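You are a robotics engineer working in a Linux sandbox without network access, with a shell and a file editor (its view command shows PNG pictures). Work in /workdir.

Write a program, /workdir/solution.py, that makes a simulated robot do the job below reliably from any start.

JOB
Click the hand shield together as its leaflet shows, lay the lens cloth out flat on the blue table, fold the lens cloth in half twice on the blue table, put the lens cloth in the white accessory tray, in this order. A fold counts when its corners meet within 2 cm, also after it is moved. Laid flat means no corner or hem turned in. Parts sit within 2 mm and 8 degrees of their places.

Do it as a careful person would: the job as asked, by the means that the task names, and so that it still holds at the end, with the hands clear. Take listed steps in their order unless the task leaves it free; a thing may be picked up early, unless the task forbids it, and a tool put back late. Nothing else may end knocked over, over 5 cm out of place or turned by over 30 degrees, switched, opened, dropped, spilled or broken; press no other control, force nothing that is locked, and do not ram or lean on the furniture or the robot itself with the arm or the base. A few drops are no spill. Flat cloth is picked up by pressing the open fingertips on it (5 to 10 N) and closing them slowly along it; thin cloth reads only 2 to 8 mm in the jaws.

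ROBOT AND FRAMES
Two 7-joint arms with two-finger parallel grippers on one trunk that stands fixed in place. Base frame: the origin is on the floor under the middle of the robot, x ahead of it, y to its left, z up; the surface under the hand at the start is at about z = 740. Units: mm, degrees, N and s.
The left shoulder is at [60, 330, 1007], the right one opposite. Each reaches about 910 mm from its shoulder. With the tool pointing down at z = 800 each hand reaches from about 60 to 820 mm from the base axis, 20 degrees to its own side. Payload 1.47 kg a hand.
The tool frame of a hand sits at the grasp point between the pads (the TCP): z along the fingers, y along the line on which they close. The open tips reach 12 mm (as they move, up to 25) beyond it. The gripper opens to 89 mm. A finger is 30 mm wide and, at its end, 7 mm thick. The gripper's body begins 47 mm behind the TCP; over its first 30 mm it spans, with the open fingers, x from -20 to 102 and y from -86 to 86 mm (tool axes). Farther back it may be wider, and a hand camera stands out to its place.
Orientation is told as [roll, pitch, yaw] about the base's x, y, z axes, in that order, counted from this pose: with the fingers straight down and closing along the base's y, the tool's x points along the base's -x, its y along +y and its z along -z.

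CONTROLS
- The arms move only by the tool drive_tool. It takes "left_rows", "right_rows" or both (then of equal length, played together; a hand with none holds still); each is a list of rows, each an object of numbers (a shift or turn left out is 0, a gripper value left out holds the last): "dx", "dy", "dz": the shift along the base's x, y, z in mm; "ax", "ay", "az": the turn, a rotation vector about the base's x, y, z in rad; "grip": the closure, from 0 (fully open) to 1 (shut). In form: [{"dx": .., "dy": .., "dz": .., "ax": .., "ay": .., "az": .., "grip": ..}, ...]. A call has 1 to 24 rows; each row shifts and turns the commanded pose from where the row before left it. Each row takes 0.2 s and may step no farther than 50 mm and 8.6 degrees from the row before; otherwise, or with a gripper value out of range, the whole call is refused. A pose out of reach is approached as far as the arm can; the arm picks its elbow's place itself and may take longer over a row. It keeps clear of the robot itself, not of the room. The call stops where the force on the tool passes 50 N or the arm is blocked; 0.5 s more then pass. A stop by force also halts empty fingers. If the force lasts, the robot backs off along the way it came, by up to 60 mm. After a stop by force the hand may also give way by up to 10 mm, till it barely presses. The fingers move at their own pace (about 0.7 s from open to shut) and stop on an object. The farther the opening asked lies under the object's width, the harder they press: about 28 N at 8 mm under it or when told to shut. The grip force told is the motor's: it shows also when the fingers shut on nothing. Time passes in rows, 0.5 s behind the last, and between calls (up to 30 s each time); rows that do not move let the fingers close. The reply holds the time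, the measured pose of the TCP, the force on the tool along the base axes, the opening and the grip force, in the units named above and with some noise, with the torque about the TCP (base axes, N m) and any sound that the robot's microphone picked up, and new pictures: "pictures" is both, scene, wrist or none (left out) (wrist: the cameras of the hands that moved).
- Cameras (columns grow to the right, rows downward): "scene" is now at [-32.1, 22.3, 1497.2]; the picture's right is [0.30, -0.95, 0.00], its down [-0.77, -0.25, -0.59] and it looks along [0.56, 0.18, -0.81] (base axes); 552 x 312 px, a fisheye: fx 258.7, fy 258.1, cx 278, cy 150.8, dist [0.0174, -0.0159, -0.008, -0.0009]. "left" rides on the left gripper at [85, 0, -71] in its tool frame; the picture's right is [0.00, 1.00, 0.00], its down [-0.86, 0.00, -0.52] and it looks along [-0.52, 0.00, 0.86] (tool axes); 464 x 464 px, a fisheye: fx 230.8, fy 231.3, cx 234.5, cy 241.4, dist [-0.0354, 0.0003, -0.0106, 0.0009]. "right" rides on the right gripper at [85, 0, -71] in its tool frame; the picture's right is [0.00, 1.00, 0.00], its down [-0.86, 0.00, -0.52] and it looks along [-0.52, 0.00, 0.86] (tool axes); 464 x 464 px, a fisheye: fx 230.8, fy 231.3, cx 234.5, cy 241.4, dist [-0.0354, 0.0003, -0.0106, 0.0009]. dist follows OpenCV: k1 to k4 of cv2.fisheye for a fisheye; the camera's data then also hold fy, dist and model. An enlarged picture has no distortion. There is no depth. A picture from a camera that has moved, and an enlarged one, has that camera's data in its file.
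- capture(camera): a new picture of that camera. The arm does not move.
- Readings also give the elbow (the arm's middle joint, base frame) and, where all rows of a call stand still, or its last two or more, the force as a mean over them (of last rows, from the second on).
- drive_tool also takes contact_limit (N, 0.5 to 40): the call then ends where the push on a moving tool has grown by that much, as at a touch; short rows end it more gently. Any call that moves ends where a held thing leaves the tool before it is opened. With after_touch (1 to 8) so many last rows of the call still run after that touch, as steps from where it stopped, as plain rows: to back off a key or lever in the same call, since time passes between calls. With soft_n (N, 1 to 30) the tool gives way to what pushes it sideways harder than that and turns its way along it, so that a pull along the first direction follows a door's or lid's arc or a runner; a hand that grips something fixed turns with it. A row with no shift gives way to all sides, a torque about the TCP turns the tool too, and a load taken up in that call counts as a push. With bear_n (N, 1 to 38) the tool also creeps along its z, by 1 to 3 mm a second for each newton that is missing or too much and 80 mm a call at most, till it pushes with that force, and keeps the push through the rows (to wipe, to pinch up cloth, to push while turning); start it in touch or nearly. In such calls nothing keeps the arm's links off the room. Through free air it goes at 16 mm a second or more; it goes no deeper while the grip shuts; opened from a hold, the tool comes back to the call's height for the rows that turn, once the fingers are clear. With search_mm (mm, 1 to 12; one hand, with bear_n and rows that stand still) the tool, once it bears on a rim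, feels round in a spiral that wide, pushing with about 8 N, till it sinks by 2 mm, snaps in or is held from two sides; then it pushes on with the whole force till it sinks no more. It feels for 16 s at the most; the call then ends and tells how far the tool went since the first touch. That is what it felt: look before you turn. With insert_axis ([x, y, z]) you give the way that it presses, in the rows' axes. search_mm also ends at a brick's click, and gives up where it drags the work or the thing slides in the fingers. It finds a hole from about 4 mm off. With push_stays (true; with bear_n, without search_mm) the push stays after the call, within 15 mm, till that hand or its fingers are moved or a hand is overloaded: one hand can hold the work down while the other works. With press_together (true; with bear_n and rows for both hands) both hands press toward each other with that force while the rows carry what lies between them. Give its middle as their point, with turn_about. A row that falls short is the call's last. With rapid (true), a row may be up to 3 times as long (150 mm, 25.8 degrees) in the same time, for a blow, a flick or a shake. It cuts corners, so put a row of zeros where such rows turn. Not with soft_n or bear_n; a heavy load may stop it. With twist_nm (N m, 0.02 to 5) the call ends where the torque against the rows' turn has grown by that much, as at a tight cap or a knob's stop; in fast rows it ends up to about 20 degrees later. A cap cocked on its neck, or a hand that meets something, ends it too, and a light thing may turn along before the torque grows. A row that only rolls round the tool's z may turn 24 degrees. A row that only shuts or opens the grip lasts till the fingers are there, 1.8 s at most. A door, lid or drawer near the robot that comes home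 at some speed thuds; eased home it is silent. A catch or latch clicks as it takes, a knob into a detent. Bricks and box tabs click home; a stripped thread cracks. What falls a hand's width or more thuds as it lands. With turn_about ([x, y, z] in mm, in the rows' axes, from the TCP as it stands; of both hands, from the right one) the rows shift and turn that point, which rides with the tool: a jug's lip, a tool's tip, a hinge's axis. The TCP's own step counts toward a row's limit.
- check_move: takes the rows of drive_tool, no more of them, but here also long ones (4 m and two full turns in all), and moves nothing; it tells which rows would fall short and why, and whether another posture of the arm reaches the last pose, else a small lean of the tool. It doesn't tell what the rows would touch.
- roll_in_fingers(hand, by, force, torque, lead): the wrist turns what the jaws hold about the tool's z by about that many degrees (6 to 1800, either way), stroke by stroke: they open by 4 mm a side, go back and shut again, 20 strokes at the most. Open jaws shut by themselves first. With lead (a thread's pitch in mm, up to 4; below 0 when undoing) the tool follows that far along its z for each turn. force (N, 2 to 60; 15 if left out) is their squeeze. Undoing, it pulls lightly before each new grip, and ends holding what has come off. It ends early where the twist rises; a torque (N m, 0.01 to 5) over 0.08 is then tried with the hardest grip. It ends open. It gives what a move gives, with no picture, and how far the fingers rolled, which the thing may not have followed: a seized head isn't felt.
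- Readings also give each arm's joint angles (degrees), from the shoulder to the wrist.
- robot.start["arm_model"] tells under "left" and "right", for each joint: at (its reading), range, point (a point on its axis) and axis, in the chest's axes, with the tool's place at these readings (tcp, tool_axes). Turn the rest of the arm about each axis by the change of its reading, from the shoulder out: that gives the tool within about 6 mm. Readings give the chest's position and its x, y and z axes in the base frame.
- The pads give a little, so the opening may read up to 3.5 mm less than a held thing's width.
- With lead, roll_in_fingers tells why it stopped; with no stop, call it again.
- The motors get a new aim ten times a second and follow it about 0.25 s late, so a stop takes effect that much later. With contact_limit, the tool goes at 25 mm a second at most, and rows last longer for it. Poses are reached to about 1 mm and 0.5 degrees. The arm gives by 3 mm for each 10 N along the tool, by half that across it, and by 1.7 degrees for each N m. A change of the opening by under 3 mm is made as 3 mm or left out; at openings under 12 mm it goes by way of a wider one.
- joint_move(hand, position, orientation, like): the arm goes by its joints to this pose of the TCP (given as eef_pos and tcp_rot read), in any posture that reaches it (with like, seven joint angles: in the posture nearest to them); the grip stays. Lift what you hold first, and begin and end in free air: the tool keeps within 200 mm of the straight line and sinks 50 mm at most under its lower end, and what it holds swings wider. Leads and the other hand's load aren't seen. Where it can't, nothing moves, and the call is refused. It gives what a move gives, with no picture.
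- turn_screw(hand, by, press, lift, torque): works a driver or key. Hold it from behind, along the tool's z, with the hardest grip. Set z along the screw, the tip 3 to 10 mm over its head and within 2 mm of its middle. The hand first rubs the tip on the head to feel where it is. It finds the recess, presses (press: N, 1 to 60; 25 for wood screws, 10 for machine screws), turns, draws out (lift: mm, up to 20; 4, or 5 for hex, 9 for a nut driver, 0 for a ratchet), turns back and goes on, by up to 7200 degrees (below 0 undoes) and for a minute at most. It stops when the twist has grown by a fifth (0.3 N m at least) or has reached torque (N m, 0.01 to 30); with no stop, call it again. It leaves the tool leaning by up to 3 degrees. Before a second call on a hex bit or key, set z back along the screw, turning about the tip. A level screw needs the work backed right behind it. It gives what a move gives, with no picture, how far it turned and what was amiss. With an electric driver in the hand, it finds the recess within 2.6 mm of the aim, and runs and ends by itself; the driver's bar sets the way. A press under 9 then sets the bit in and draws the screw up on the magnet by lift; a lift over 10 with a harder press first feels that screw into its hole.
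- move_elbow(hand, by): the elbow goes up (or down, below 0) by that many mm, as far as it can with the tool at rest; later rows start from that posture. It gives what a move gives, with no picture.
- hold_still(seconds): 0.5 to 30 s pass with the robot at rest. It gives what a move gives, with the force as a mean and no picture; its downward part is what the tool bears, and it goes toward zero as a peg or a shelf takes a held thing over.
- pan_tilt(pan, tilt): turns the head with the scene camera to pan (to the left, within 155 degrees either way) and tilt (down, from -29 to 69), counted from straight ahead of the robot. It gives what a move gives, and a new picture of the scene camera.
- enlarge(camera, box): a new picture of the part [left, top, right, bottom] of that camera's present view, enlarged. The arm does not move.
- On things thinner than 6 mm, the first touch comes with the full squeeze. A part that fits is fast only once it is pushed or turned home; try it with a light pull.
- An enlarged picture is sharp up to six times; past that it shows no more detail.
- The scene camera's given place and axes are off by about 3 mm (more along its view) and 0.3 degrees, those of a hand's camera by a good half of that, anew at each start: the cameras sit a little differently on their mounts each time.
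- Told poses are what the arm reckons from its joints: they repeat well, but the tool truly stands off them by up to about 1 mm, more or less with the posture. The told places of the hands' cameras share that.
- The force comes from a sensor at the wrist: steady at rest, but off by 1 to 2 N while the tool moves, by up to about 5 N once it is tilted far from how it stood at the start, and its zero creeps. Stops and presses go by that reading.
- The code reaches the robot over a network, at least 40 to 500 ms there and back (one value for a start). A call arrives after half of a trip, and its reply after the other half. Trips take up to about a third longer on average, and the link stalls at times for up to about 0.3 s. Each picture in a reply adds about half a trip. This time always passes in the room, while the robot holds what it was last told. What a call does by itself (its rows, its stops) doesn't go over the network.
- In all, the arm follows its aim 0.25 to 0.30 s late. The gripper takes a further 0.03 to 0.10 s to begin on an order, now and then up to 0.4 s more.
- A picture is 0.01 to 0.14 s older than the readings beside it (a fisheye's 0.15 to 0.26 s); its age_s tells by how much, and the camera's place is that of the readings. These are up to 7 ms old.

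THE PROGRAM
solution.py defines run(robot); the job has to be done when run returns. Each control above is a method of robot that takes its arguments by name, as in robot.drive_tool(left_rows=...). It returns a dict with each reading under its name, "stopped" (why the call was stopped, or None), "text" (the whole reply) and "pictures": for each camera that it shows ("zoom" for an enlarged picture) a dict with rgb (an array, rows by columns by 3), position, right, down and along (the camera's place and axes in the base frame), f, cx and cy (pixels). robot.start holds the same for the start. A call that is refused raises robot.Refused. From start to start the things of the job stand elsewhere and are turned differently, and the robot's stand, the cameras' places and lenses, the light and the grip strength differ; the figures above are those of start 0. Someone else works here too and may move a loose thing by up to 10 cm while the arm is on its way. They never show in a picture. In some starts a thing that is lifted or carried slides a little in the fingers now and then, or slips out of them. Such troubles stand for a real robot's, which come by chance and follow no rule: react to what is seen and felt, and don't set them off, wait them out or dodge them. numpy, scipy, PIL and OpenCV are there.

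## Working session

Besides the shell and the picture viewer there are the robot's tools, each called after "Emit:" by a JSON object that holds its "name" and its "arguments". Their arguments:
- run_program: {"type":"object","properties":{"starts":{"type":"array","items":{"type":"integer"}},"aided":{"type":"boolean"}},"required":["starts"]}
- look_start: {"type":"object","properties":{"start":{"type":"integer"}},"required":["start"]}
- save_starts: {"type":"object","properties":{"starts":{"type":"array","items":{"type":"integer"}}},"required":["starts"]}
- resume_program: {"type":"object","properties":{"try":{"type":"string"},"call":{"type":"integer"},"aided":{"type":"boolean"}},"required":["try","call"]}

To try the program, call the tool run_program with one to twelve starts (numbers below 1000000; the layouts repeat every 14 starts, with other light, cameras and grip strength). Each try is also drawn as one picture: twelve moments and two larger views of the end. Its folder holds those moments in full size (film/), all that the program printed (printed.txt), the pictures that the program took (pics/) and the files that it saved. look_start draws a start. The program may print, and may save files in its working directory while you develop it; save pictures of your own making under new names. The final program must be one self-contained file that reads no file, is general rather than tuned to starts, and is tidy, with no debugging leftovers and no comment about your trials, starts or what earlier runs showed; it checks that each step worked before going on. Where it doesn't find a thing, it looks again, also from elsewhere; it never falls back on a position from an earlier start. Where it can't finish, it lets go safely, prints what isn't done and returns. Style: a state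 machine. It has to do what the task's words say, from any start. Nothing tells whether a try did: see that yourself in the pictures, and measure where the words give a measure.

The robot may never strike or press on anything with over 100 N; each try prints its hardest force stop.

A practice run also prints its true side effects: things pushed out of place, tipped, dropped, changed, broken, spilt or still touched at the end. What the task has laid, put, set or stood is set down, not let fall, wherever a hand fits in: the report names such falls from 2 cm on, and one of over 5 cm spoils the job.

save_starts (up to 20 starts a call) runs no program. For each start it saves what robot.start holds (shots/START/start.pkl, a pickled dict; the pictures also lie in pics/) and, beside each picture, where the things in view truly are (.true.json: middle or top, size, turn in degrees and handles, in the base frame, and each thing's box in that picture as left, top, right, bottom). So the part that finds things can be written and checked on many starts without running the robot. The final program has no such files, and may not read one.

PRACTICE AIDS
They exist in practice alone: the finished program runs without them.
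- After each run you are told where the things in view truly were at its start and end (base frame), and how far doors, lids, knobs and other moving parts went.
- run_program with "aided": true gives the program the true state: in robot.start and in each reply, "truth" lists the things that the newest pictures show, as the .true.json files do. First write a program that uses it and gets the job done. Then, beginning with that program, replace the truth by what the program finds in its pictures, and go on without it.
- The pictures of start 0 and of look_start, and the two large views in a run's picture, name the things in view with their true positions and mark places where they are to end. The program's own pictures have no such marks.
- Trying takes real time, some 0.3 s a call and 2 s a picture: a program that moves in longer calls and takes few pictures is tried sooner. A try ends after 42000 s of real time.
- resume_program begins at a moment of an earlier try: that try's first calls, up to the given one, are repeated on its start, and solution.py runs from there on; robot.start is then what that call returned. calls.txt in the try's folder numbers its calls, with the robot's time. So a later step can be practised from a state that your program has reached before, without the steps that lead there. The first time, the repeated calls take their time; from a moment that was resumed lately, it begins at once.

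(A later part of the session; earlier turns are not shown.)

```bash
cd /workdir/dev; cat cl3.py
```

```text
def azimuth(arm, p): return bearing(np.asarray(p[:2]) - arm.model.shoulder[:2])

def stance(tip, yaw, lean=0.0, toward=0.0):
    return np.r_[tip, yaw, lean * heading(toward)]

def wrist_distance(arm, tip, along):
    d = np.asarray(tip) - 272 * along - arm.model.shoulder
    return length(d - 76 * unit(d - along * (d @ along)))

def pose_at(arm, s):
    out, best = heading(azimuth(arm, s)), None
    for extra in range(70):
        lean = s[4:] + extra * out
        axes = tool(s[3], length(lean), bearing(lean))
        d = wrist_distance(arm, s[:3], axes[:, 2])
        if best is None or d < best[0] - 0.3: best = d, axes
        if d <= 622: break
    return s[:3] - TIP * best[1][:, 2], best[1]

def stance_of(arm, near=180.0):
    z = arm.aim_axes[:, 2]
    lean, toward = math.degrees(math.acos(min(1, -z[2]))), bearing(z)
    x = turn(at(heading(toward - 90), 0), -lean) @ arm.aim_axes[:, 0]
    return stance(arm.aim + TIP * z, near + wrap(bearing(x) + 180 - near), lean, toward)

def tip_of(arm): return arm.aim + TIP * arm.aim_axes[:, 2]

def path_rows(paths, speed=220.0, opening=None):
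    plan = {a: [] for a in paths}
    last = {a: stance_of(a, p[0][3]) for a, p in paths.items()}
    for k in range(len(next(iter(paths.values())))):
        steps = {a: p[k] - last[a] for a, p in paths.items()}
        n = max(max(math.ceil(length(d[:3]) / (0.2 * speed)), math.ceil(length(d[3:]) / 7.8), 1) for d in steps.values())
        for s in np.arange(1, n + 1) / n:
            poses = {a: pose_at(a, last[a] + s * d) for a, d in steps.items()}
            c = max(max(math.ceil(length(P - a.aim) / 49.5), math.ceil(length(rotvec(R @ a.aim_axes.T)) / 0.148), 1) for a, (P, R) in poses.items())
            for a, (P, R) in poses.items(): plan[a] += a.rows(P, R, opening, count=c)
        last = {a: p[k] for a, p in paths.items()}
    return plan

def follow(rig, paths, speed=220.0, opening=None, **options):
    return rig.drive(path_rows(paths, speed, opening), **options)

def shifted(s, dx=0.0, dy=0.0, dz=0.0):
    return s + [dx, dy, dz, 0, 0, 0]

def backed(s, by):
    return shifted(s, *(-by * tool(0, length(s[4:]), bearing(s[4:]))[:, 2]))

def go(arm, s, opening=None):
    P, R = pose_at(arm, s)
    if arm.passable(P, R): arm.move(P, R, opening)
    else:
        arm.travel(P + 20 * UP, R); arm.move(P, R, opening)

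def look_down(rig, arm, xy, h=350, half=215, tag='', yaw=180):
    az = azimuth(arm, xy)
    if arm.name == 'right': yaw = 180 + az
    for lean in (6, 12, 20, 28, 36):
        R = tool(yaw, lean, yaw - 180)
        P = at(xy, TABLE + h) - R @ CAMERA_IN_TOOL + at(heading(yaw - 180) * h * math.tan(math.radians(8 - lean)) * 0.7, 0)
        if wrist_distance(arm, P + TIP * R[:, 2], R[:, 2]) <= 622: break
    if length(P - arm.aim) > 1: arm.travel(P, R)
    return see(rig, arm, xy, half, tag)

def see(rig, arm, xy, half, tag=''):
    arm.drive([{}])
    pic = rig.close_up(arm, square(xy, half, TABLE)) if half < 80 else rig.capture(arm.name); t = ct(rig.seen, tag)
    OPT['n'] = OPT.get('n', 0) + 1
    keep('over_%02d_%s' % (OPT['n'], tag), (pic, t, xy, half))
    return Shape(Plan(pic, xy, half + 10, TABLE + 2, 1.0 if half > 100 else 0.5))

def peek(rig, tag, xy=None, h=150):
    pic = rig.capture('scene') if 'scene' not in rig.lenses else rig.lenses['scene']
    rig.lenses['scene'] = pic
    rig.enlarge('scene', box_round(pic, np.r_[square(xy, 180, TABLE), square(xy, 160, TABLE + h)])); ct(rig.seen, tag)

def footing(arm, contact, yaw, lean):
    """The stance in which the low edge of the fingertips stands on the contact."""
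    while lean < 48 and wrist_distance(arm, at(contact, TABLE + 8) + at(13 * heading(yaw - 180), 0), tool(yaw, lean, yaw - 180)[:, 2]) > 621: lean += 1
    return stance(at(contact, TABLE) + 14 * np.sign(lean) * tool(yaw, lean, yaw - 180)[:, 0], yaw, lean, yaw - 180)

def pinch(rig, stances, opening, force=7, lift=12):
    follow(rig, {a: [backed(s, 6) + [0, 0, 24, 0, 0, 0], backed(s, 6)] for a, s in stances.items()}, opening=opening)
    rig.drive({a: [{}, {}] for a in stances}, bear_n=force)
    rig.drive({a: [{'grip': 1.0}, {}] for a in stances}, bear_n=force)
    rig.drive({a: [{'grip': 1.0, 'dz': 3.0}] + [{'dz': lift / 2}] * 2 for a in stances})
    for a, s in stances.items():
        a.sync(); log('GRIP', a.name, np.round(s), opening, '->', a.opening, a.reading('grasp_force'))

def unpinch(rig, stances, opening):
    follow(rig, {a: [shifted(s, dz=3)] for a, s in stances.items()}, speed=80)
    rig.drive({a: [{}, {'grip': grip_for(opening)}, {}] for a in stances}, bear_n=3)
    rig.drive({a: a.rows(a.aim + 35 * UP) for a in stances})

def let_go(rig, arms, opening=26, back=70):
    rig.drive({a: a.rows(opening=opening) + [{}] + a.rows(a.aim - 30 * a.aim_axes[:, 2], speed=80) + a.rows(a.aim + (back - 30) * UP) for a in arms})

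def move_tray(rig, centre, yaw, to, to_yaw):
    L = rig.left
    g = lambda c, a: np.asarray(c[:2]) - 107.5 * heading(a)
    L.travel(at(g(centre, yaw), 880), tool(yaw + 90))
    L.drive(L.rows(at(g(centre, yaw), 778), opening=34) + L.rows(opening=0))
    L.drive(L.rows(at(g(to, to_yaw), 778), tool(to_yaw + 90), speed=120) + L.rows(opening=34) + L.rows(at(g(to, to_yaw), 860)))

def span(rig):
    return length(tip_of(rig.left) - tip_of(rig.right))

class Cloth:
    def __init__(self, rig, x0, y0):
        self.rig, self.o = rig, np.array([x0, y0])
        self.L, self.R = rig.left, rig.right
        self.az = azimuth(self.R, self.o + [60, 60])

    def p(self, x, y, z=None):
        return self.o + [x, y] if z is None else at(self.o + [x, y], TABLE + z)

    def survey(self, tag):
        return look_down(self.rig, self.L, self.p(170, 195), tag=tag)

    def holding(self):
        if min(self.L.opening, self.R.opening) < 0.5: raise Trouble('slipped')

    def follow(self, paths, speed=220.0, opening=None):
        r = follow(self.rig, paths, speed, opening)
        if r['stopped']: raise Trouble(r['stopped'])

    def park_right(self):
        s = stance_of(self.R, 220)
        if s[1] < self.o[1] - 200 and s[2] > TABLE + 200: return
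        self.follow({self.R: [shifted(s, dy=-25, dz=max(0, TABLE + 115 - s[2])), stance(self.p(10, -150, 150), s[3], 15, 90), stance(self.p(10, -230, 250), 225)]})

    def take(self, stances, opening):
        self.follow({a: [shifted(s, dz=110)] for a, s in stances.items()})
        for attempt in range(3):
            pinch(self.rig, stances, opening + 6 * attempt)
            stances = {a: s for a, s in stances.items() if a.opening < 1.2}
            if not stances: return
        raise Trouble('pinch')

    def clear_of_board(self, plan, yaw, opening):
        return (plan.y > self.o[1] + 12 + (opening / 2 + 8) * abs(heading(yaw + 90)[1])) & (plan.x > self.o[0] + 4 + (opening / 2 + 8) * abs(heading(yaw + 90)[0]))

    def take_corners(self, goals, tag, opening=40):
        """goals: arm -> (tip, inward, yaw, lean)"""
        rig = self.rig
        for attempt in range(3):
            self.follow({a: [shifted(footing(a, tip + 25 * inward, yaw, lean), dz=95)] for a, (tip, inward, yaw, lean) in goals.items()}, opening=opening)
            stances = {}
            for a, (tip, inward, yaw, lean) in goals.items():
                shape = see(rig, a, tip + 15 * inward, 60, tag + a.name[0])
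                tip = shape.extreme(-inward, tip, 40); inward = shape.inward(tip)
                g = shape.foothold(tip, opening, yaw, np.sign(lean), allowed=self.clear_of_board(shape.plan, yaw, opening))
                if g is None: raise Trouble('no foothold')
                log('corner', a.name, np.round(tip), 'angle', round(shape.angle(tip, 35)), 'inset', np.round(g - tip))
                stances[a] = footing(a, g, yaw, lean); goals[a] = tip, inward, yaw, lean
            pinch(rig, stances, opening)
            goals = {a: g for a, g in goals.items() if a.opening < 1.2}
            if not goals: return
            opening += 5
        raise Trouble('pinch')

    def kite(self, shape, way):
        rig, L, R = self.rig, self.L, self.R
        tip = shape.extreme(heading(way))
        for regrip in range(2):
            g = shape.foothold(tip, 42, 180, allowed=self.clear_of_board(shape.plan, 180, 42))
            if g is None: raise Trouble('no foothold')
            self.take({L: footing(L, g, 180, 8)}, 42)
            side = 135 if OPT['along'] == 0 else 95
            self.follow({L: [stance(q, 180) for q in (at(g, TABLE + 200), self.p(0, 90, 400), self.p(-70, 70, 380), self.p(-60, 70, 140), self.p(0, 70, 60), self.p(235, side, 60))]})
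            self.follow({R: [stance(self.p(-10, -100, 150), 180 + self.az, 35, self.az), stance(self.p(0, 15, 115), 180 + self.az, 35, self.az)]})
            for step in range(6):
                if L.opening < .5: raise Trouble('slipped')
                shape = see(rig, R, self.p(80, 95), 120, 'tail')
                tip = shape.outline[np.argmax(np.linalg.norm(shape.outline - tip_of(L)[:2], axis=1))]
                if shape.outline[:, 0].min() > self.o[0] + 14: break
                self.follow({L: [shifted(stance_of(L), 25, 38 if OPT['along'] == 0 else 14, 42)]}, speed=120)
            log('tail', tip, round(length(tip - tip_of(L)[:2])))
            if length(at(tip, TABLE) - tip_of(L)) > 215: break
            let_go(rig, [L], 45); self.park_right(); shape = self.survey('short'); tip = shape.extreme(heading(-170))
        else: raise Trouble('short kite')
        self.take_corners({R: (tip, shape.inward(tip), 180 + self.az if OPT['along'] == 0 else 270, 25)}, 'A')

    def pair(self, x, y, z, d, lean=35, left_lean=0):
        return stance(self.p(x, y, z), 180 + self.az, lean, self.az), stance(self.p(x, y + d, z), self.left_yaw, left_lean, -90)

    def both(self, pairs, speed=220.0):
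        self.follow({self.R: [p[0] for p in pairs], self.L: [p[1] for p in pairs]}, speed)

    def spread(self, taut):
        rig, L, R = self.rig, self.L, self.R
        d = np.clip(span(rig) - 5, 175, 260)
        self.left_yaw = 180
        self.both([(shifted(stance_of(R, 240), dz=50), shifted(stance_of(L), dz=50)), self.pair(20, 55, 290, d, 42), self.pair(-48, 55, 280, d, 45)])
        self.holding()
        if taut and d < 250:
            r = L.move(L.aim + [0, 255 - d, 0], speed=60, contact_limit=2.0)
            log('stretched', round(d), round(span(rig)), bool(r['stopped'])); d = span(rig) - (8 if r['stopped'] else 0)
        self.both([self.pair(-48, 50, 100, d, 42), self.pair(0, 45, 58, d, 30), self.pair(290, 40, 50, d, 25)], 170)
        self.holding()

    def second_corner(self, shape):
        L, R = self.L, self.R
        tip = shape.extreme(heading(-165)); inward = shape.inward(tip)
        log('D', tip, round(length(tip - tip_of(R)[:2])))
        if length(tip - tip_of(R)[:2]) < 195: raise Trouble('corner too near')
        self.take_corners({L: (tip, inward, 180 + np.clip(wrap(bearing(inward)), -60, 45), OPT['dlean'])}, 'D')

    def near_hem(self, shape):
        b, c = shape.extreme(heading(-135)), shape.extreme(heading(135))
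        log('hem', b, c, round(length(c - b)), 'bow', round(shape.bow(b, c)), 'angles', round(shape.angle(b, 30)), round(shape.angle(c, 30)), 'area', round(shape.area / CLOTH ** 2, 2))
        if shape.area < 0.55 * CLOTH ** 2 or shape.bow(b, c) > 30 or abs(wrap(bearing(c - b) - 90)) > 30: return None
        return b, c, 272 < length(c - b) < 315 and max(shape.angle(b, 30), shape.angle(c, 30)) < 115

    def drag(self, xy, by, opening=0, force=3):
        L = self.L
        self.follow({L: [stance(at(xy, TABLE + 45), 180), stance(at(xy, TABLE + 6 - (12 if opening else 0)), 180)]} if L.opening < opening + 5 and L.opening > opening - 5 else
                    {L: [stance(at(xy, TABLE + 70), 180), stance(at(xy, TABLE + 45), 180), stance(at(xy, TABLE + 6 - (12 if opening else 0)), 180)]}, opening=opening)
        L.drive([{}, {}] + L.rows(L.aim + at(by, 0), speed=90), bear_n=force)
        L.move(L.aim + 40 * UP)

    def lay_back(self, shape, b, c):
        rig, L, R = self.rig, self.L, self.R
        self.left_yaw = 135
        self.take_corners({R: (b, shape.inward(b), 180 + self.az, 20), L: (c, shape.inward(c), 135, OPT['dlean'])}, 'lay')
        d = span(rig) + 2
        self.both([(shifted(stance_of(R, 240), dz=30), shifted(stance_of(L), dz=30)), self.pair(150, 62, 220, d, 25), self.pair(235, 62, 300, d, 25), self.pair(265, 62, 285, d, 25)])
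        self.holding()
        self.both([self.pair(245, 62, 255, d, 25), self.pair(60, 62, 60, d, 30), self.pair(0, 62, 28, d, 33), self.pair(-48, 62, 14, d, 38)], 150)
        peek(rig, 'laid0', self.p(100, 180), 60)
        rig.drive({h: h.rows(opening=45) + [{}] + h.rows(h.aim + [-8, 0, 90]) for h in (L, R)})
        self.park_right()

    def slide_on(self, shape):
        c = shape.corners(); left, right = c[2], c[3]
        goal_r, goal_l = self.p(312, max(32, min(right[1] - self.o[1], 45))), None
        goal_l = goal_r + [0, min(length(left - right), 292)]
        dl, dr = goal_l - left, goal_r - right
        log('slide', dl, dr)
        if OPT['slide'] == 0:
            self.drag((left + right) / 2 - [25, 0], (dl + dr) / 2 - [8, 0], 88)
            shape = self.survey('slid'); c = shape.corners()
            for k, goal, inset in ((3, goal_r, [-22, 20]), (2, goal_l, [-22, -20])):
                if length(goal - c[k]) > 8: self.drag(c[k] + inset, goal - c[k])
        else:
            self.drag(left + [-22, -20], 0.4 * dl)
            self.drag(right + [-22, 20], 0.75 * dr)
            shape = self.survey('slid'); c = shape.corners()
            self.drag(c[2] + [-22, -20], goal_l - c[2])
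            self.drag(c[3] + [-22, 20], goal_r - c[3])

    def measure(self, shape, tag):
        c = shape.corners()
        sides = [length(c[i] - c[i - 1]) for i in range(4)]; bows = [shape.bow(c[i], c[i - 1]) for i in range(4)]; angles = [shape.angle(p, 30) for p in c]
        log(tag, 'area', round(shape.area / CLOTH ** 2, 3), 'corners', np.round(c).astype(int).tolist(), 'sides', np.round(sides), 'bows', np.round(bows), 'angles', np.round(angles))
        return c, sides, bows, angles

    def flat(self, shape):
        c, sides, bows, angles = self.measure(shape, 'flat?')
        return shape.area > 0.92 * CLOTH ** 2 and min(sides) > 272 and max(bows) < 16 and max(angles) < 112

    def fold_one(self, c):
        rig, L, R = self.rig, self.L, self.R
        a, b = (c[0] + c[3]) / 2, (c[1] + c[2]) / 2
        w = unit(b - a); yaw = bearing(w) + 180
        self.take({R: footing(R, a + 6 * w, yaw, 15), L: footing(L, b - 6 * w, yaw, -12)}, OPT['open1'])
        sr, sl = stance_of(R, 270), stance_of(L, 270)
        half = length(sl[:2] - sr[:2]) / 2 + 1
        start = 188 if self.o[1] > 250 else 205
        middle, goal = (sl[:2] + sr[:2]) / 2, self.p(34 + half, start)
        def both(centre, way, z, lean, right):
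            return stance(at(centre - half * heading(way), TABLE + z), way + 180, right, 90), stance(at(centre + half * heading(way), TABLE + z), way + 180, lean, 90)
        way = bearing(w)
        self.both([(shifted(sr, dz=150), shifted(sl, dz=150))] + [both(middle + s * (goal - middle), way * (1 - s), 165, 10 * s, 25 + 17 * s) for s in (.2, .4, .6, .8, 1)], 150)
        self.holding()
        self.both([both(goal, 0, 140, 10, 42), both(goal - [0, 25], 0, 118, 12, 40), both(goal - [0, 138], 0, 13, 22, 26)], 100)
        let_go(rig, (L, R))

    def fold_two(self, c):
        rig, L, R = self.rig, self.L, self.R
        a, b = (c[0] + c[3]) / 2, (c[1] + c[2]) / 2
        w = unit(b - a); yaw = bearing(w) + 180
        self.follow({L: [shifted(footing(L, b - 5 * w, yaw, -OPT['lean2']), dz=100)]})
        shape = see(rig, L, b, 45, 'E')
        o = shape.outline - b; o = o[(np.abs(o @ [w[1], -w[0]]) < 30) & (o @ w > -25)]
        log('E hem', np.round(np.percentile(o @ w, [5, 50, 95]), 1)); b = b + w * np.median(o @ w)
        edge = footing(L, b - OPT['inset'] * w, yaw, -OPT['lean2'])
        for attempt in range(3):
            pinch(rig, {L: edge}, OPT['open2'])
            keep('lift%d' % OPT['n'], (rig.enlarge('left', [150, 190, 320, 360]), b, w)); ct(rig.seen, 'E lifted'); OPT['n'] += 1
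            if L.opening > 2.6: break
            if L.opening > 1.2: unpinch(rig, {L: shifted(edge, *(-10 * w))}, OPT['open2'] + 6)
        else: raise Trouble('one layer only')
        self.take({R: footing(R, a + 6 * w, yaw, 33)}, OPT['open2'])
        sr, sl = stance_of(R, 270), stance_of(L, 270)
        side = np.array([w[1], -w[0]])
        def both(along, z):
            return [np.r_[at(s[:2] + along * side, TABLE + z), s[3:]] for s in (sr, sl)]
        self.both([both(0, 165), both(50, 160)], 130)
        self.holding(); peek(rig, 'hang2', a + 70 * w)
        self.both([both(50, 140), both(25, 118), both(-90, 16)], 100)
        rig.drive({h: h.rows(opening=26) + [{}] + h.rows(h.aim - at(40 * side, 0), speed=80) + h.rows(h.aim + 70 * UP) for h in (L, R)})

    def carry(self, c, goal, slant):
        rig, L = self.rig, self.L
        if OPT['carry'] < 2:
            w = unit(c[2] - c[0]); contact, lean, opening, hang, half = c[0] + 34 * w, (-12, -28)[OPT['carry']], 40, 188, 102 - 20
            way = heading(slant + 135)
        else:
            m = (c[0] + c[1]) / 2; w = unit((c[2] + c[3]) / 2 - m); contact, lean, opening, hang, half = m + 6 * w, 15, 40, 150, 72 - 20
            way = heading(slant + 90)
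        self.take({L: footing(L, contact, bearing(w) + 180, lean)}, opening)
        floor = TABLE + 4; yaw = bearing(way) + 180; s = stance_of(L, 200); start = goal + (hang + 12 - half) * way * (1 if OPT['carry'] < 2 else 0.72)
        self.follow({L: [stance(at(contact + 60 * w, TABLE + hang + 50), s[3], -25, s[3] - 180), stance(at(start, TABLE + hang + 55), yaw, -25, yaw - 180)]}, speed=130)
        peek(rig, 'carried', goal, 220)
        self.follow({L: [stance(at(start, floor + hang), yaw, -25, yaw - 180), stance(at(goal - half * way, floor + 16), yaw, min(lean, -8) if lean < 0 else lean, yaw - 180)]}, speed=100)
        unpinch(rig, {L: shifted(footing(L, goal - (half + 14 * np.sign(lean)) * way, yaw, lean), dz=5)}, opening + 6)
        L.move(L.aim + 60 * UP)
```

```bash
cd /workdir/dev; cat e9.py; cat mk.sh lg.sh ov.py mont.py
```

```text
def flatten(C):
    rig, L, R = C.rig, C.L, C.R
    C.park_right(); shape = C.survey('heap'); kites = 0; dragged = False
    for attempt in range(9):
        if rig.last['t'] > OPT['until']: return None
        try:
            hem = C.near_hem(shape)
            if hem and hem[2]:
                C.lay_back(shape, *hem[:2]); C.slide_on(C.survey('hung'))
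                shape = C.survey('flat'); dragged = False
                if C.flat(shape): return shape
                continue
            if hem and not dragged and 190 < length(hem[1] - hem[0]) < 285:
                way = unit(hem[1] - hem[0]); dragged = True
                C.drag(hem[1] + 30 * shape.inward(hem[1]), way * min(C.o[1] + 385 - hem[1][1], 2 * (292 - length(hem[1] - hem[0])) + 25))
                shape = C.survey('dragged'); continue
            dragged = False; kites += 1
            C.kite(shape, (180, -90)[kites % 2]); C.spread(False)
            let_go(rig, [L], 45); C.second_corner(C.survey('spread1')); C.spread(True)
        except Trouble as e:
            log('TROUBLE', e)
        let_go(rig, [L, R], 45); C.park_right(); shape = C.survey('spread2')

def run(robot):
    rig = Rig(robot); k = which(robot); L, R = rig.left, rig.right
    OPT.update(along=k % 2, slide=k // 2 % 2, dlean=(12, -12)[k // 4 % 2], carry=k % 3, open1=44, open2=44, inset=(5, 8)[k // 3 % 2], lean2=18, until=330)
    log(OPT)
    rig.capture('scene'); T = rig.seen
    B = truth(T, 'short kitting board')['centre']; x0, y0 = B[0] - 200, B[1] + 192.5
    t = truth(T, 'white accessory tray') or truth(robot.start, 'white accessory tray'); home = np.array((t.get('top') or t['centre'])[:2]); slant = wrap(t['yaw'], 90)
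    C = Cloth(rig, x0, y0); C.park_right()
    move_tray(rig, home, slant, [home[0], y0 + 512], 0)
    shape = flatten(C)
    if not shape: return
    C.fold_one(shape.corners()); C.park_right()
    C.fold_two(C.measure(C.survey('fold1'), 'fold1?')[0]); C.park_right()
    c = C.measure(C.survey('fold2'), 'fold2?')[0]
    t = truth(rig.seen, 'white accessory tray')
    move_tray(rig, np.array((t.get('top') or t['centre'])[:2]), wrap(t['yaw'], 90), home, slant)
    C.carry(c, home, slant)
    look_down(rig, L, home, 260, 130, 'tray')
#!/bin/bash
cd /workdir/dev; python3 ident.py > ids.py; cat core.py dbg.py ids.py "$@" > ../solution.py; python3 -m py_compile ../solution.py; date
#!/bin/bash
# compact log
sed 's/left joints allow.*\]//; s/right joints allow.*\]//; s/ J\[[-0-9,]*\]//g; s/ T\[[-0-9.,]*\]//g; s/stopped in row.*as much/STOP/' "$1" | cut -c1-${2:-190}
import sys; sys.path.insert(0,'/workdir/dev')
from off import *
import re
# ov.py pattern cols size dirs...
pat,cols,size=sys.argv[1],int(sys.argv[2]),int(sys.argv[3]); ims=[]
for d in sys.argv[4:]:
    for f in sorted(glob.glob(f'/workdir/runs/{d}/over_*.pkl')):
        tag=f.split('over_')[1][:-4]
        if not re.search(pat,tag): continue
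        pic,t,xy,half=pickle.load(open(f,'rb'))[:4]
        P=Plan(pic,xy,half+10,742,2*(half+10)/size); im=P.rgb[:size,:size].copy()
        if t:
            for k,c in enumerate(t['own_corners']):
                q=P.cell(on_plane(pic,project(pic,np.array(c,float)),742)); cv2.circle(im,tuple(int(v) for v in q),3,(255,0,0),1)
        cv2.putText(im,d.split('start')[1]+':'+tag+(' %.2f'%t['lies_open'] if t else ''),(2,12),0,.42,(255,255,255))
        ims.append(im)
tile(ims,cols)
import sys
from PIL import Image, ImageDraw
def mont(files, out, cols=4, size=None, rot=0, label=True):
    ims=[Image.open(f).convert('RGB').rotate(rot) for f in files]
    if size: ims=[im.resize((size, int(size*im.height/im.width)), Image.LANCZOS) for im in ims]
    w=max(i.width for i in ims); h=max(i.height for i in ims)
    W=Image.new('RGB',(w*min(cols,len(ims)),h*((len(ims)+cols-1)//cols)))
    for i,im in enumerate(ims):
        if label: ImageDraw.Draw(im).text((3,3),'/'.join(files[i].replace('/pics','').split('/')[-2:]),fill=(255,0,255))
        W.paste(im,((i%cols)*w,(i//cols)*h))
    W.save(out)
if __name__=='__main__':
    out,cols,size,rot=sys.argv[1:5]
    mont(sys.argv[5:],out,int(cols),int(size),int(rot))
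```

```bash
cd /workdir; for k in 0 1 2 3 4 5 6 7 8 9 10 11; do echo "== $k"; grep -E "^(hem|flat\?|TROUBLE|tail|D |stretched|slide|fold|E hem|corner)" runs/013_start$k/log.txt | cut -c1-170; done | head -330
```

```text
== 0
hem [432.  397.5] [446.  571.5] 175 bow 8 angles 121 141 area 0.23
tail [357.  503.5] 223
corner right [358. 507.] angle 91 inset [ 24. -14.]
D [408.  481.5] 234
corner left [405. 483.] angle 99 inset [23. -2.]
corner left [402. 486.] angle 79 inset [33. -1.]
stretched 201 219 True
hem [398.  359.5] [410.  623.5] 264 bow 6 angles 104 103 area 0.75
hem [356.  433.5] [413.  687.5] 260 bow 4 angles 105 113 area 0.74
tail [338.  539.5] 267
corner right [338. 540.] angle 86 inset [ 24. -12.]
corner right [338. 540.] angle 87 inset [ 26. -14.]
corner right [338. 541.] angle 87 inset [ 28. -16.]
TROUBLE pinch
hem [360.  507.5] [345.  544.5] 40 bow 12 angles 174 120 area 0.46
tail [391.  400.5] 212
corner right [393. 401.] angle 87 inset [29.  2.]
D [414.  566.5] 283
corner left [401. 591.] angle 87 inset [ 14. -24.]
hem [445.  482.5] [472.  536.5] 60 bow 14 angles 150 172 area 0.47
tail [393.  499.5] 167
tail [347.  358.5] 270
corner right [348. 358.] angle 93 inset [35. 13.]
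D [460.  502.5] 205
corner left [454. 505.] angle 91 inset [26. -5.]
stretched 177 201 True
== 1
hem [519.  226.5] [592.  348.5] 142 bow 11 angles 116 157 area 0.25
tail [396.  326.5] 238
corner right [394. 324.] angle 83 inset [28. -4.]
D [470.  361.5] 241
corner left [470. 361.] angle 104 inset [21. -6.]
corner left [463. 362.] angle 91 inset [30. -5.]
stretched 206 216 True
hem [420.  257.5] [481.  506.5] 256 bow 6 angles 109 98 area 0.75
hem [420.  258.5] [485.  511.5] 261 bow 7 angles 108 106 area 0.75
tail [428.  334.5] 253
corner right [426. 331.] angle 90 inset [28. -2.]
D [479.  353.5] 229
corner left [479. 354.] angle 106 inset [21. -4.]
stretched 198 204 True
hem [421.  232.5] [451.  471.5] 241 bow 4 angles 103 99 area 0.72
hem [421.  232.5] [450.  471.5] 241 bow 4 angles 102 98 area 0.72
tail [444.  255.5] 242
corner right [442. 254.] angle 90 inset [28.  0.]
D [487.  342.5] 216
corner left [485. 342.] angle 99 inset [16.  8.]
stretched 200 211 True
hem [657.  193.5] [485.  412.5] 278 bow 25 angles 117 152 area 0.35
tail [405.  206.5] 265
corner right [403. 202.] angle 126 inset [26.  0.]
D [492.  286.5] 184
TROUBLE corner too near
hem [493.  285.5] [622.  492.5] 244 bow 33 angles 114 157 area 0.51
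tail [396.  307.5] 235
corner right [391. 294.] angle 134 inset [26. -6.]
D [585.  260.5] 89
TROUBLE corner too near
== 2
hem [431.  327.5] [435.  581.5] 254 bow 29 angles 123 97 area 0.22
tail [359.  385.5] 287
TROUBLE no foothold
hem [351.  379.5] [382.  526.5] 150 bow 5 angles 79 105 area 0.42
tail [401.  400.5] 244
corner right [403. 400.] angle 100 inset [24. -7.]
D [424.  541.5] 258
corner left [424. 543.] angle 91 inset [26. -3.]
stretched 227 243 True
hem [386.  352.5] [400.  645.5] 293 bow 10 angles 103 105 area 0.85
corner right [387. 351.] angle 97 inset [22. 10.]
corner left [405. 643.] angle 99 inset [  7. -20.]
slide [115.          -8.66342488] [101.  -9.]
flat? area 1.007 corners [[342, 344], [321, 634], [608, 658], [630, 364]] sides [289. 291. 288. 294.] bows [4. 5. 3. 5.] angles [108. 101.  92. 107.]
fold1? area 0.518 corners [[319, 358], [332, 496], [622, 500], [624, 356]] sides [305. 139. 290. 144.] bows [4. 8. 8. 2.] angles [ 78. 118. 106. 102.]
E hem [1.5 4.  5.5]
== 3
hem [448.  358.5] [518.  563.5] 217 bow 29 angles 113 93 area 0.28
tail [336.  451.5] 245
corner right [334. 450.] angle 88 inset [28. -4.]
corner right [340. 466.] angle 95 inset [30. -5.]
D [447.  473.5] 197
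corner left [445. 476.] angle 109 inset [18. -8.]
stretched 175 192 True
hem [394.  324.5] [408.  614.5] 290 bow 19 angles 110 104 area 0.75
corner right [395. 325.] angle 103 inset [16. 22.]
corner left [406. 614.] angle 95 inset [ 10. -21.]
slide [102.          -3.75318555] [113.  -4.]
flat? area 0.881 corners [[349, 324], [314, 594], [611, 610], [630, 366]] sides [284. 272. 297. 246.] bows [16. 16.  2.  3.] angles [113.  86. 101. 111.]
hem [347.  325.5] [316.  595.5] 272 bow 15 angles 119 87 area 0.88
hem [319.  359.5] [310.  652.5] 293 bow 16 angles 112 95 area 0.9
corner right [321. 356.] angle 97 inset [29. 28.]
corner left [310. 650.] angle 85 inset [ 34. -23.]
slide [134.           0.52189312] [150.   0.]
flat? area 0.849 corners [[327, 318], [278, 550], [568, 604], [621, 364]] sides [298. 237. 295. 246.] bows [9. 6. 5. 7.] angles [101. 100.  99. 108.]
hem [324.  321.5] [283.  555.5] 238 bow 10 angles 101 105 area 0.85
hem [324.  320.5] [282.  556.5] 240 bow 8 angles 98 106 area 0.85
tail [344.  514.5] 270
corner right [341. 517.] angle 52 inset [ 34. -13.]
corner right [341. 517.] angle 52 inset [ 37. -14.]
D [415.  517.5] 249
corner left [413. 519.] angle 99 inset [24. -6.]
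corner left [412. 518.] angle 80 inset [34. -8.]
stretched 207 218 True
== 4
hem [490.  219.5] [504.  422.5] 203 bow 22 angles 139 97 area 0.19
tail [410.  244.5] 242
corner right [411. 244.] angle 103 inset [21. 10.]
D [430.  289.5] 243
corner left [419. 287.] angle 61 inset [40. 18.]
stretched 229 237 True
hem [414.  224.5] [468.  506.5] 287 bow 8 angles 103 113 area 0.87
corner right [410. 225.] angle 92 inset [24.  7.]
corner left [466. 506.] angle 103 inset [  8. -24.]
slide [85. 10.] [120.  11.]
flat? area 0.997 corners [[391, 192], [369, 480], [660, 498], [677, 204]] sides [286. 289. 292. 294.] bows [5. 6. 3. 3.] angles [112.  96. 101.  90.]
hem [389.  193.5] [370.  480.5] 288 bow 5 angles 114 96 area 1.0
corner right [387. 193.] angle 104 inset [18. 14.]
corner left [367. 479.] angle 85 inset [ 27. -20.]
slide [99. -4.] [110.   0.]
flat? area 0.925 corners [[355, 258], [365, 552], [650, 496], [587, 206]] sides [238. 294. 290. 297.] bows [ 4. 15.  1.  3.] angles [112. 116. 101.  91.]
hem [355.  257.5] [360.  546.5] 289 bow 11 angles 112 127 area 0.93
tail [397.  281.5] 242
corner right [397. 284.] angle 92 inset [ 22. -16.]
D [545.  362.5] 189
TROUBLE corner too near
hem [645.  164.5] [552.  385.5] 240 bow 30 angles 162 169 area 0.36
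tail [436.  364.5] 251
corner right [436. 361.] angle 116 inset [25.  3.]
D [467.  310.5] 216
corner left [467. 311.] angle 97 inset [28.  3.]
stretched 203 207 True
hem [667.  182.5] [510.  456.5] 316 bow 39 angles 122 105 area 0.38
tail [419.  206.5] 253
corner right [415. 203.] angle 73 inset [46. 34.]
D [511.  359.5] 209
corner left [510. 360.] angle 87 inset [30. -6.]
stretched 194 198 True
== 5
hem [522.  237.5] [573.  463.5] 232 bow 31 angles 131 93 area 0.2
tail [387.  348.5] 252
corner right [388. 345.] angle 88 inset [27. -6.]
D [481.  349.5] 225
corner left [480. 350.] angle 100 inset [26. -6.]
stretched 213 231 True
hem [430.  207.5] [445.  460.5] 253 bow 6 angles 108 103 area 0.77
hem [391.  295.5] [455.  551.5] 264 bow 4 angles 109 100 area 0.78
tail [387.  363.5] 276
corner right [387. 362.] angle 89 inset [27. -4.]
corner right [399. 355.] angle 127 inset [28. -6.]
D [502.  328.5] 196
corner left [498. 330.] angle 92 inset [29.  0.]
stretched 187 188 True
hem [634.  192.5] [515.  347.5] 195 bow 50 angles 130 98 area 0.34
tail [435.  284.5] 246
corner right [435. 283.] angle 86 inset [28.  0.]
D [486.  360.5] 228
corner left [482. 362.] angle 85 inset [31. -3.]
stretched 215 245 True
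hem [458.  206.5] [481.  496.5] 291 bow 10 angles 102 124 area 0.82
tail [436.  238.5] 254
corner right [436. 237.] angle 74 inset [28. 22.]
D [475.  312.5] 210
corner left [474. 312.] angle 96 inset [26.  3.]
stretched 199 222 True
== 6
hem [419.  398.5] [468.  592.5] 200 bow 18 angles 117 94 area 0.16
tail [359.  419.5] 234
corner right [359. 427.] angle 103 inset [21. 15.]
D [435.  399.5] 179
TROUBLE corner too near
hem [435.  399.5] [582.  605.5] 253 bow 11 angles 98 111 area 0.45
tail [355.  450.5] 263
corner right [355. 454.] angle 91 inset [ 25. -10.]
D [548.  403.5] 74
TROUBLE corner too near
hem [578.  360.5] [588.  665.5] 305 bow 52 angles 120 105 area 0.27
tail [388.  499.5] 252
corner right [389. 503.] angle 91 inset [24. -9.]
corner right [388. 503.] angle 89 inset [ 28. -10.]
corner right [388. 503.] angle 89 inset [ 30. -11.]
TROUBLE pinch
hem [389.  503.5] [413.  546.5] 49 bow 2 angles 100 147 area 0.37
tail [361.  444.5] 260
TROUBLE no foothold
hem [361.  443.5] [362.  446.5] 3 bow 1 angles 61 66 area 0.37
tail [401.  466.5] 215
corner right [403. 467.] angle 91 inset [25.  2.]
D [362.  499.5] 283
corner left [360. 500.] angle 92 inset [29.  3.]
TROUBLE slipped
== 7
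hem [539.  156.5] [576.  372.5] 219 bow 37 angles 116 97 area 0.2
tail [426.  183.5] 237
corner right [426. 181.] angle 107 inset [26.  1.]
D [467.  242.5] 209
corner left [462. 243.] angle 82 inset [32. 10.]
stretched 198 230 True
hem [437.  174.5] [484.  456.5] 286 bow 7 angles 107 116 area 0.87
tail [401.  328.5] 267
corner right [397. 305.] angle 68 inset [ 28. -12.]
D [489.  320.5] 233
corner left [486. 324.] angle 92 inset [30. -4.]
corner left [482. 317.] angle 83 inset [ 36. -10.]
stretched 211 232 True
hem [434.  144.5] [448.  409.5] 265 bow 5 angles 114 105 area 0.81
hem [392.  224.5] [456.  480.5] 264 bow 3 angles 113 110 area 0.79
tail [442.  220.5] 241
corner right [441. 220.] angle 91 inset [28.  0.]
corner right [445. 222.] angle 107 inset [30. -0.]
D [504.  257.5] 183
TROUBLE corner too near
hem [504.  256.5] [628.  461.5] 240 bow 29 angles 108 87 area 0.44
tail [409.  187.5] 280
corner right [408. 188.] angle 102 inset [28. -0.]
D [474.  294.5] 228
corner left [474. 295.] angle 100 inset [28.  8.]
stretched 217 226 True
== 8
hem [526.  146.5] [552.  396.5] 251 bow 32 angles 111 89 area 0.24
tail [390.  343.5] 268
corner right [390. 345.] angle 102 inset [ 23. -11.]
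corner right [383. 354.] angle 81 inset [ 26. -12.]
D [483.  351.5] 225
corner left [481. 351.] angle 96 inset [24.  0.]
stretched 196 221 True
hem [454.  173.5] [443.  471.5] 298 bow 13 angles 90 101 area 0.81
corner right [458. 173.] angle 86 inset [11. 28.]
corner left [438. 471.] angle 87 inset [ 20. -20.]
slide [107.   4.] [124.   5.]
flat? area 1.02 corners [[400, 194], [388, 492], [687, 502], [684, 206]] sides [284. 297. 299. 296.] bows [ 6.  5.  3. 14.] angles [ 81.  93.  92. 128.]
hem [399.  195.5] [389.  492.5] 297 bow 5 angles 81 93 area 1.02
corner right [407. 194.] angle 83 inset [22. 18.]
corner left [387. 491.] angle 84 inset [ 23. -18.]
slide [114.  -4.] [128.   1.]
flat? area 1.019 corners [[400, 192], [392, 478], [687, 500], [684, 204]] sides [284. 286. 296. 296.] bows [ 4.  5. 11. 15.] angles [ 91. 118.  94. 129.]
hem [399.  192.5] [394.  479.5] 287 bow 4 angles 91 122 area 1.02
tail [404.  300.5] 264
corner right [402. 296.] angle 104 inset [23. -5.]
D [482.  349.5] 225
corner left [476. 347.] angle 96 inset [21.  7.]
stretched 205 218 True
hem [647.  206.5] [507.  446.5] 278 bow 44 angles 114 151 area 0.4
tail [437.  225.5] 269
corner right [438. 226.] angle 107 inset [19.  2.]
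D [477.  364.5] 238
corner left [475. 363.] angle 109 inset [22.  0.]
stretched 209 232 True
== 9
hem [478.  401.5] [523.  623.5] 227 bow 15 angles 116 90 area 0.2
tail [360.  468.5] 223
corner right [361. 470.] angle 85 inset [26. -6.]
D [493.  397.5] 122
TROUBLE corner too near
hem [563.  300.5] [604.  576.5] 279 bow 84 angles 123 107 area 0.33
tail [351.  434.5] 280
corner right [351. 435.] angle 101 inset [28.  0.]
D [399.  486.5] 245
corner left [395. 487.] angle 80 inset [29.  1.]
stretched 210 219 True
hem [372.  358.5] [398.  645.5] 288 bow 8 angles 108 95 area 0.86
corner right [368. 354.] angle 97 inset [23.  8.]
corner left [397. 645.] angle 87 inset [ 14. -24.]
slide [116.         -18.99817519] [117. -19.]
flat? area 0.995 corners [[348, 342], [342, 632], [632, 638], [632, 354]] sides [284. 291. 290. 285.] bows [6. 3. 2. 7.] angles [104.  99. 103. 125.]
hem [348.  341.5] [342.  632.5] 291 bow 3 angles 104 99 area 1.0
corner right [344. 339.] angle 94 inset [22. 12.]
corner left [340. 632.] angle 90 inset [ 19. -18.]
slide [110.          -1.97212679] [114.  -2.]
flat? area 0.983 corners [[350, 360], [340, 644], [632, 652], [634, 362]] sides [284. 283. 292. 290.] bows [4. 5. 2. 6.] angles [104.  93. 107. 115.]
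hem [350.  360.5] [342.  645.5] 285 bow 4 angles 104 94 area 0.98
corner right [344. 359.] angle 98 inset [24.  6.]
corner left [339. 645.] angle 83 inset [ 22. -20.]
slide [162.          -9.39044023] [125. -12.]
flat? area 0.859 corners [[355, 382], [399, 664], [637, 622], [637, 360]] sides [283. 286. 242. 262.] bows [17.  4.  3. 17.] angles [ 94.  90. 126. 121.]
== 10
hem [454.  443.5] [470.  596.5] 154 bow 13 angles 148 154 area 0.25
tail [369.  392.5] 235
corner right [372. 388.] angle 100 inset [15. 17.]
D [564.  388.5] 53
TROUBLE corner too near
hem [536.  353.5] [566.  606.5] 255 bow 9 angles 98 108 area 0.33
tail [376.  462.5] 179
tail [392.  509.5] 171
TROUBLE short kite
hem [399.  391.5] [403.  511.5] 120 bow 5 angles 117 123 area 0.31
tail [371.  470.5] 210
corner right [372. 469.] angle 80 inset [ 24. -12.]
D [425.  427.5] 196
corner left [427. 424.] angle 110 inset [18.  9.]
stretched 175 214 True
hem [342.  335.5] [369.  613.5] 279 bow 8 angles 120 132 area 1.0
hem [342.  336.5] [369.  622.5] 287 bow 7 angles 118 118 area 1.01
tail [337.  357.5] 279
TROUBLE no foothold
hem [342.  353.5] [413.  542.5] 202 bow 5 angles 92 112 area 0.43
tail [338.  498.5] 242
corner right [338. 498.] angle 84 inset [ 25. -12.]
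D [489.  415.5] 132
TROUBLE corner too near
== 11
hem [558.  193.5] [601.  384.5] 196 bow 38 angles 144 88 area 0.18
tail [407.  163.5] 289
corner right [407. 162.] angle 100 inset [28.  0.]
D [451.  263.5] 232
corner left [450. 263.] angle 105 inset [20.  2.]
corner left [452. 257.] angle 100 inset [22.  1.]
stretched 196 225 True
hem [422.  150.5] [451.  440.5] 291 bow 4 angles 88 97 area 0.89
corner right [422. 151.] angle 81 inset [26. 12.]
corner left [450. 441.] angle 87 inset [ 12. -22.]
corner left [443. 437.] angle 80 inset [ 20. -26.]
corner left [442. 438.] angle 81 inset [ 20. -28.]
TROUBLE pinch
hem [421.  149.5] [441.  436.5] 288 bow 6 angles 72 92 area 0.86
corner right [421. 150.] angle 68 inset [28. 15.]
corner left [439. 437.] angle 81 inset [ 15. -24.]
slide [117.           0.30488636] [130.   0.]
flat? area 0.96 corners [[397, 120], [328, 372], [609, 444], [670, 160]] sides [276. 261. 290. 290.] bows [ 4. 13.  7.  8.] angles [119. 102. 102. 114.]
hem [394.  122.5] [332.  375.5] 260 bow 14 angles 128 115 area 0.96
hem [394.  120.5] [332.  375.5] 262 bow 13 angles 118 111 area 0.96
tail [431.  257.5] 224
corner right [430. 256.] angle 101 inset [28. -2.]
corner right [431. 257.] angle 103 inset [30. -2.]
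corner right [431. 257.] angle 102 inset [32. -2.]
TROUBLE pinch
hem [512.  122.5] [438.  268.5] 164 bow 12 angles 128 139 area 0.49
tail [431.  188.5] 231
corner right [431. 185.] angle 89 inset [28.  0.]
corner right [431. 185.] angle 90 inset [30.  0.]
```

```bash
cd /workdir; python3 dev/ov.py 'heap|spread|hung|flat|slid|dragged|short' 10 190 013_start6 013_start7 013_start8 013_start9 013_start10 013_start11; cat dev/off.py
```

```text
import json, glob, sys, pickle
from PIL import Image
from core import *
def load(path):
    p = json.load(open(path.replace('.png', '.json')))
    for k in ('position', 'right', 'down', 'along', 'dist'):
        if k in p: p[k] = np.array(p[k])
    p['rgb'] = np.array(Image.open(path).convert('RGB'))
    return p
def grid(plan, every=10, ref=(0, 0)):
    im = plan.rgb.copy()
    for x in np.arange(math.ceil((plan.x.min() - ref[0]) / every) * every, plan.x.max() - ref[0], every):
        r = int(round((x + ref[0] - plan.origin[0]) / plan.step)); im[r, ::4] = (0, 255, 0); cv2.putText(im, str(int(x)), (0, r), 0, .35, (255, 255, 255))
    for y in np.arange(math.ceil((plan.y.min() - ref[1]) / every) * every, plan.y.max() - ref[1], every):
        c = int(round((y + ref[1] - plan.origin[1]) / plan.step)); im[::4, c] = (0, 255, 0); cv2.putText(im, str(int(y)), (c, 10), 0, .35, (255, 255, 255))
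    return im
def tile(ims, cols, out='/workdir/pics/m.png'):
    ims = [np.dstack([i] * 3) if i.ndim == 2 else i for i in ims]
    h = max(i.shape[0] for i in ims); w = max(i.shape[1] for i in ims)
    W = np.zeros((h * ((len(ims) + cols - 1) // cols), w * min(cols, len(ims)), 3), np.uint8)
    for k, i in enumerate(ims): W[k // cols * h:k // cols * h + i.shape[0], k % cols * w:k % cols * w + i.shape[1]] = i
    Image.fromarray(W).save(out)
```

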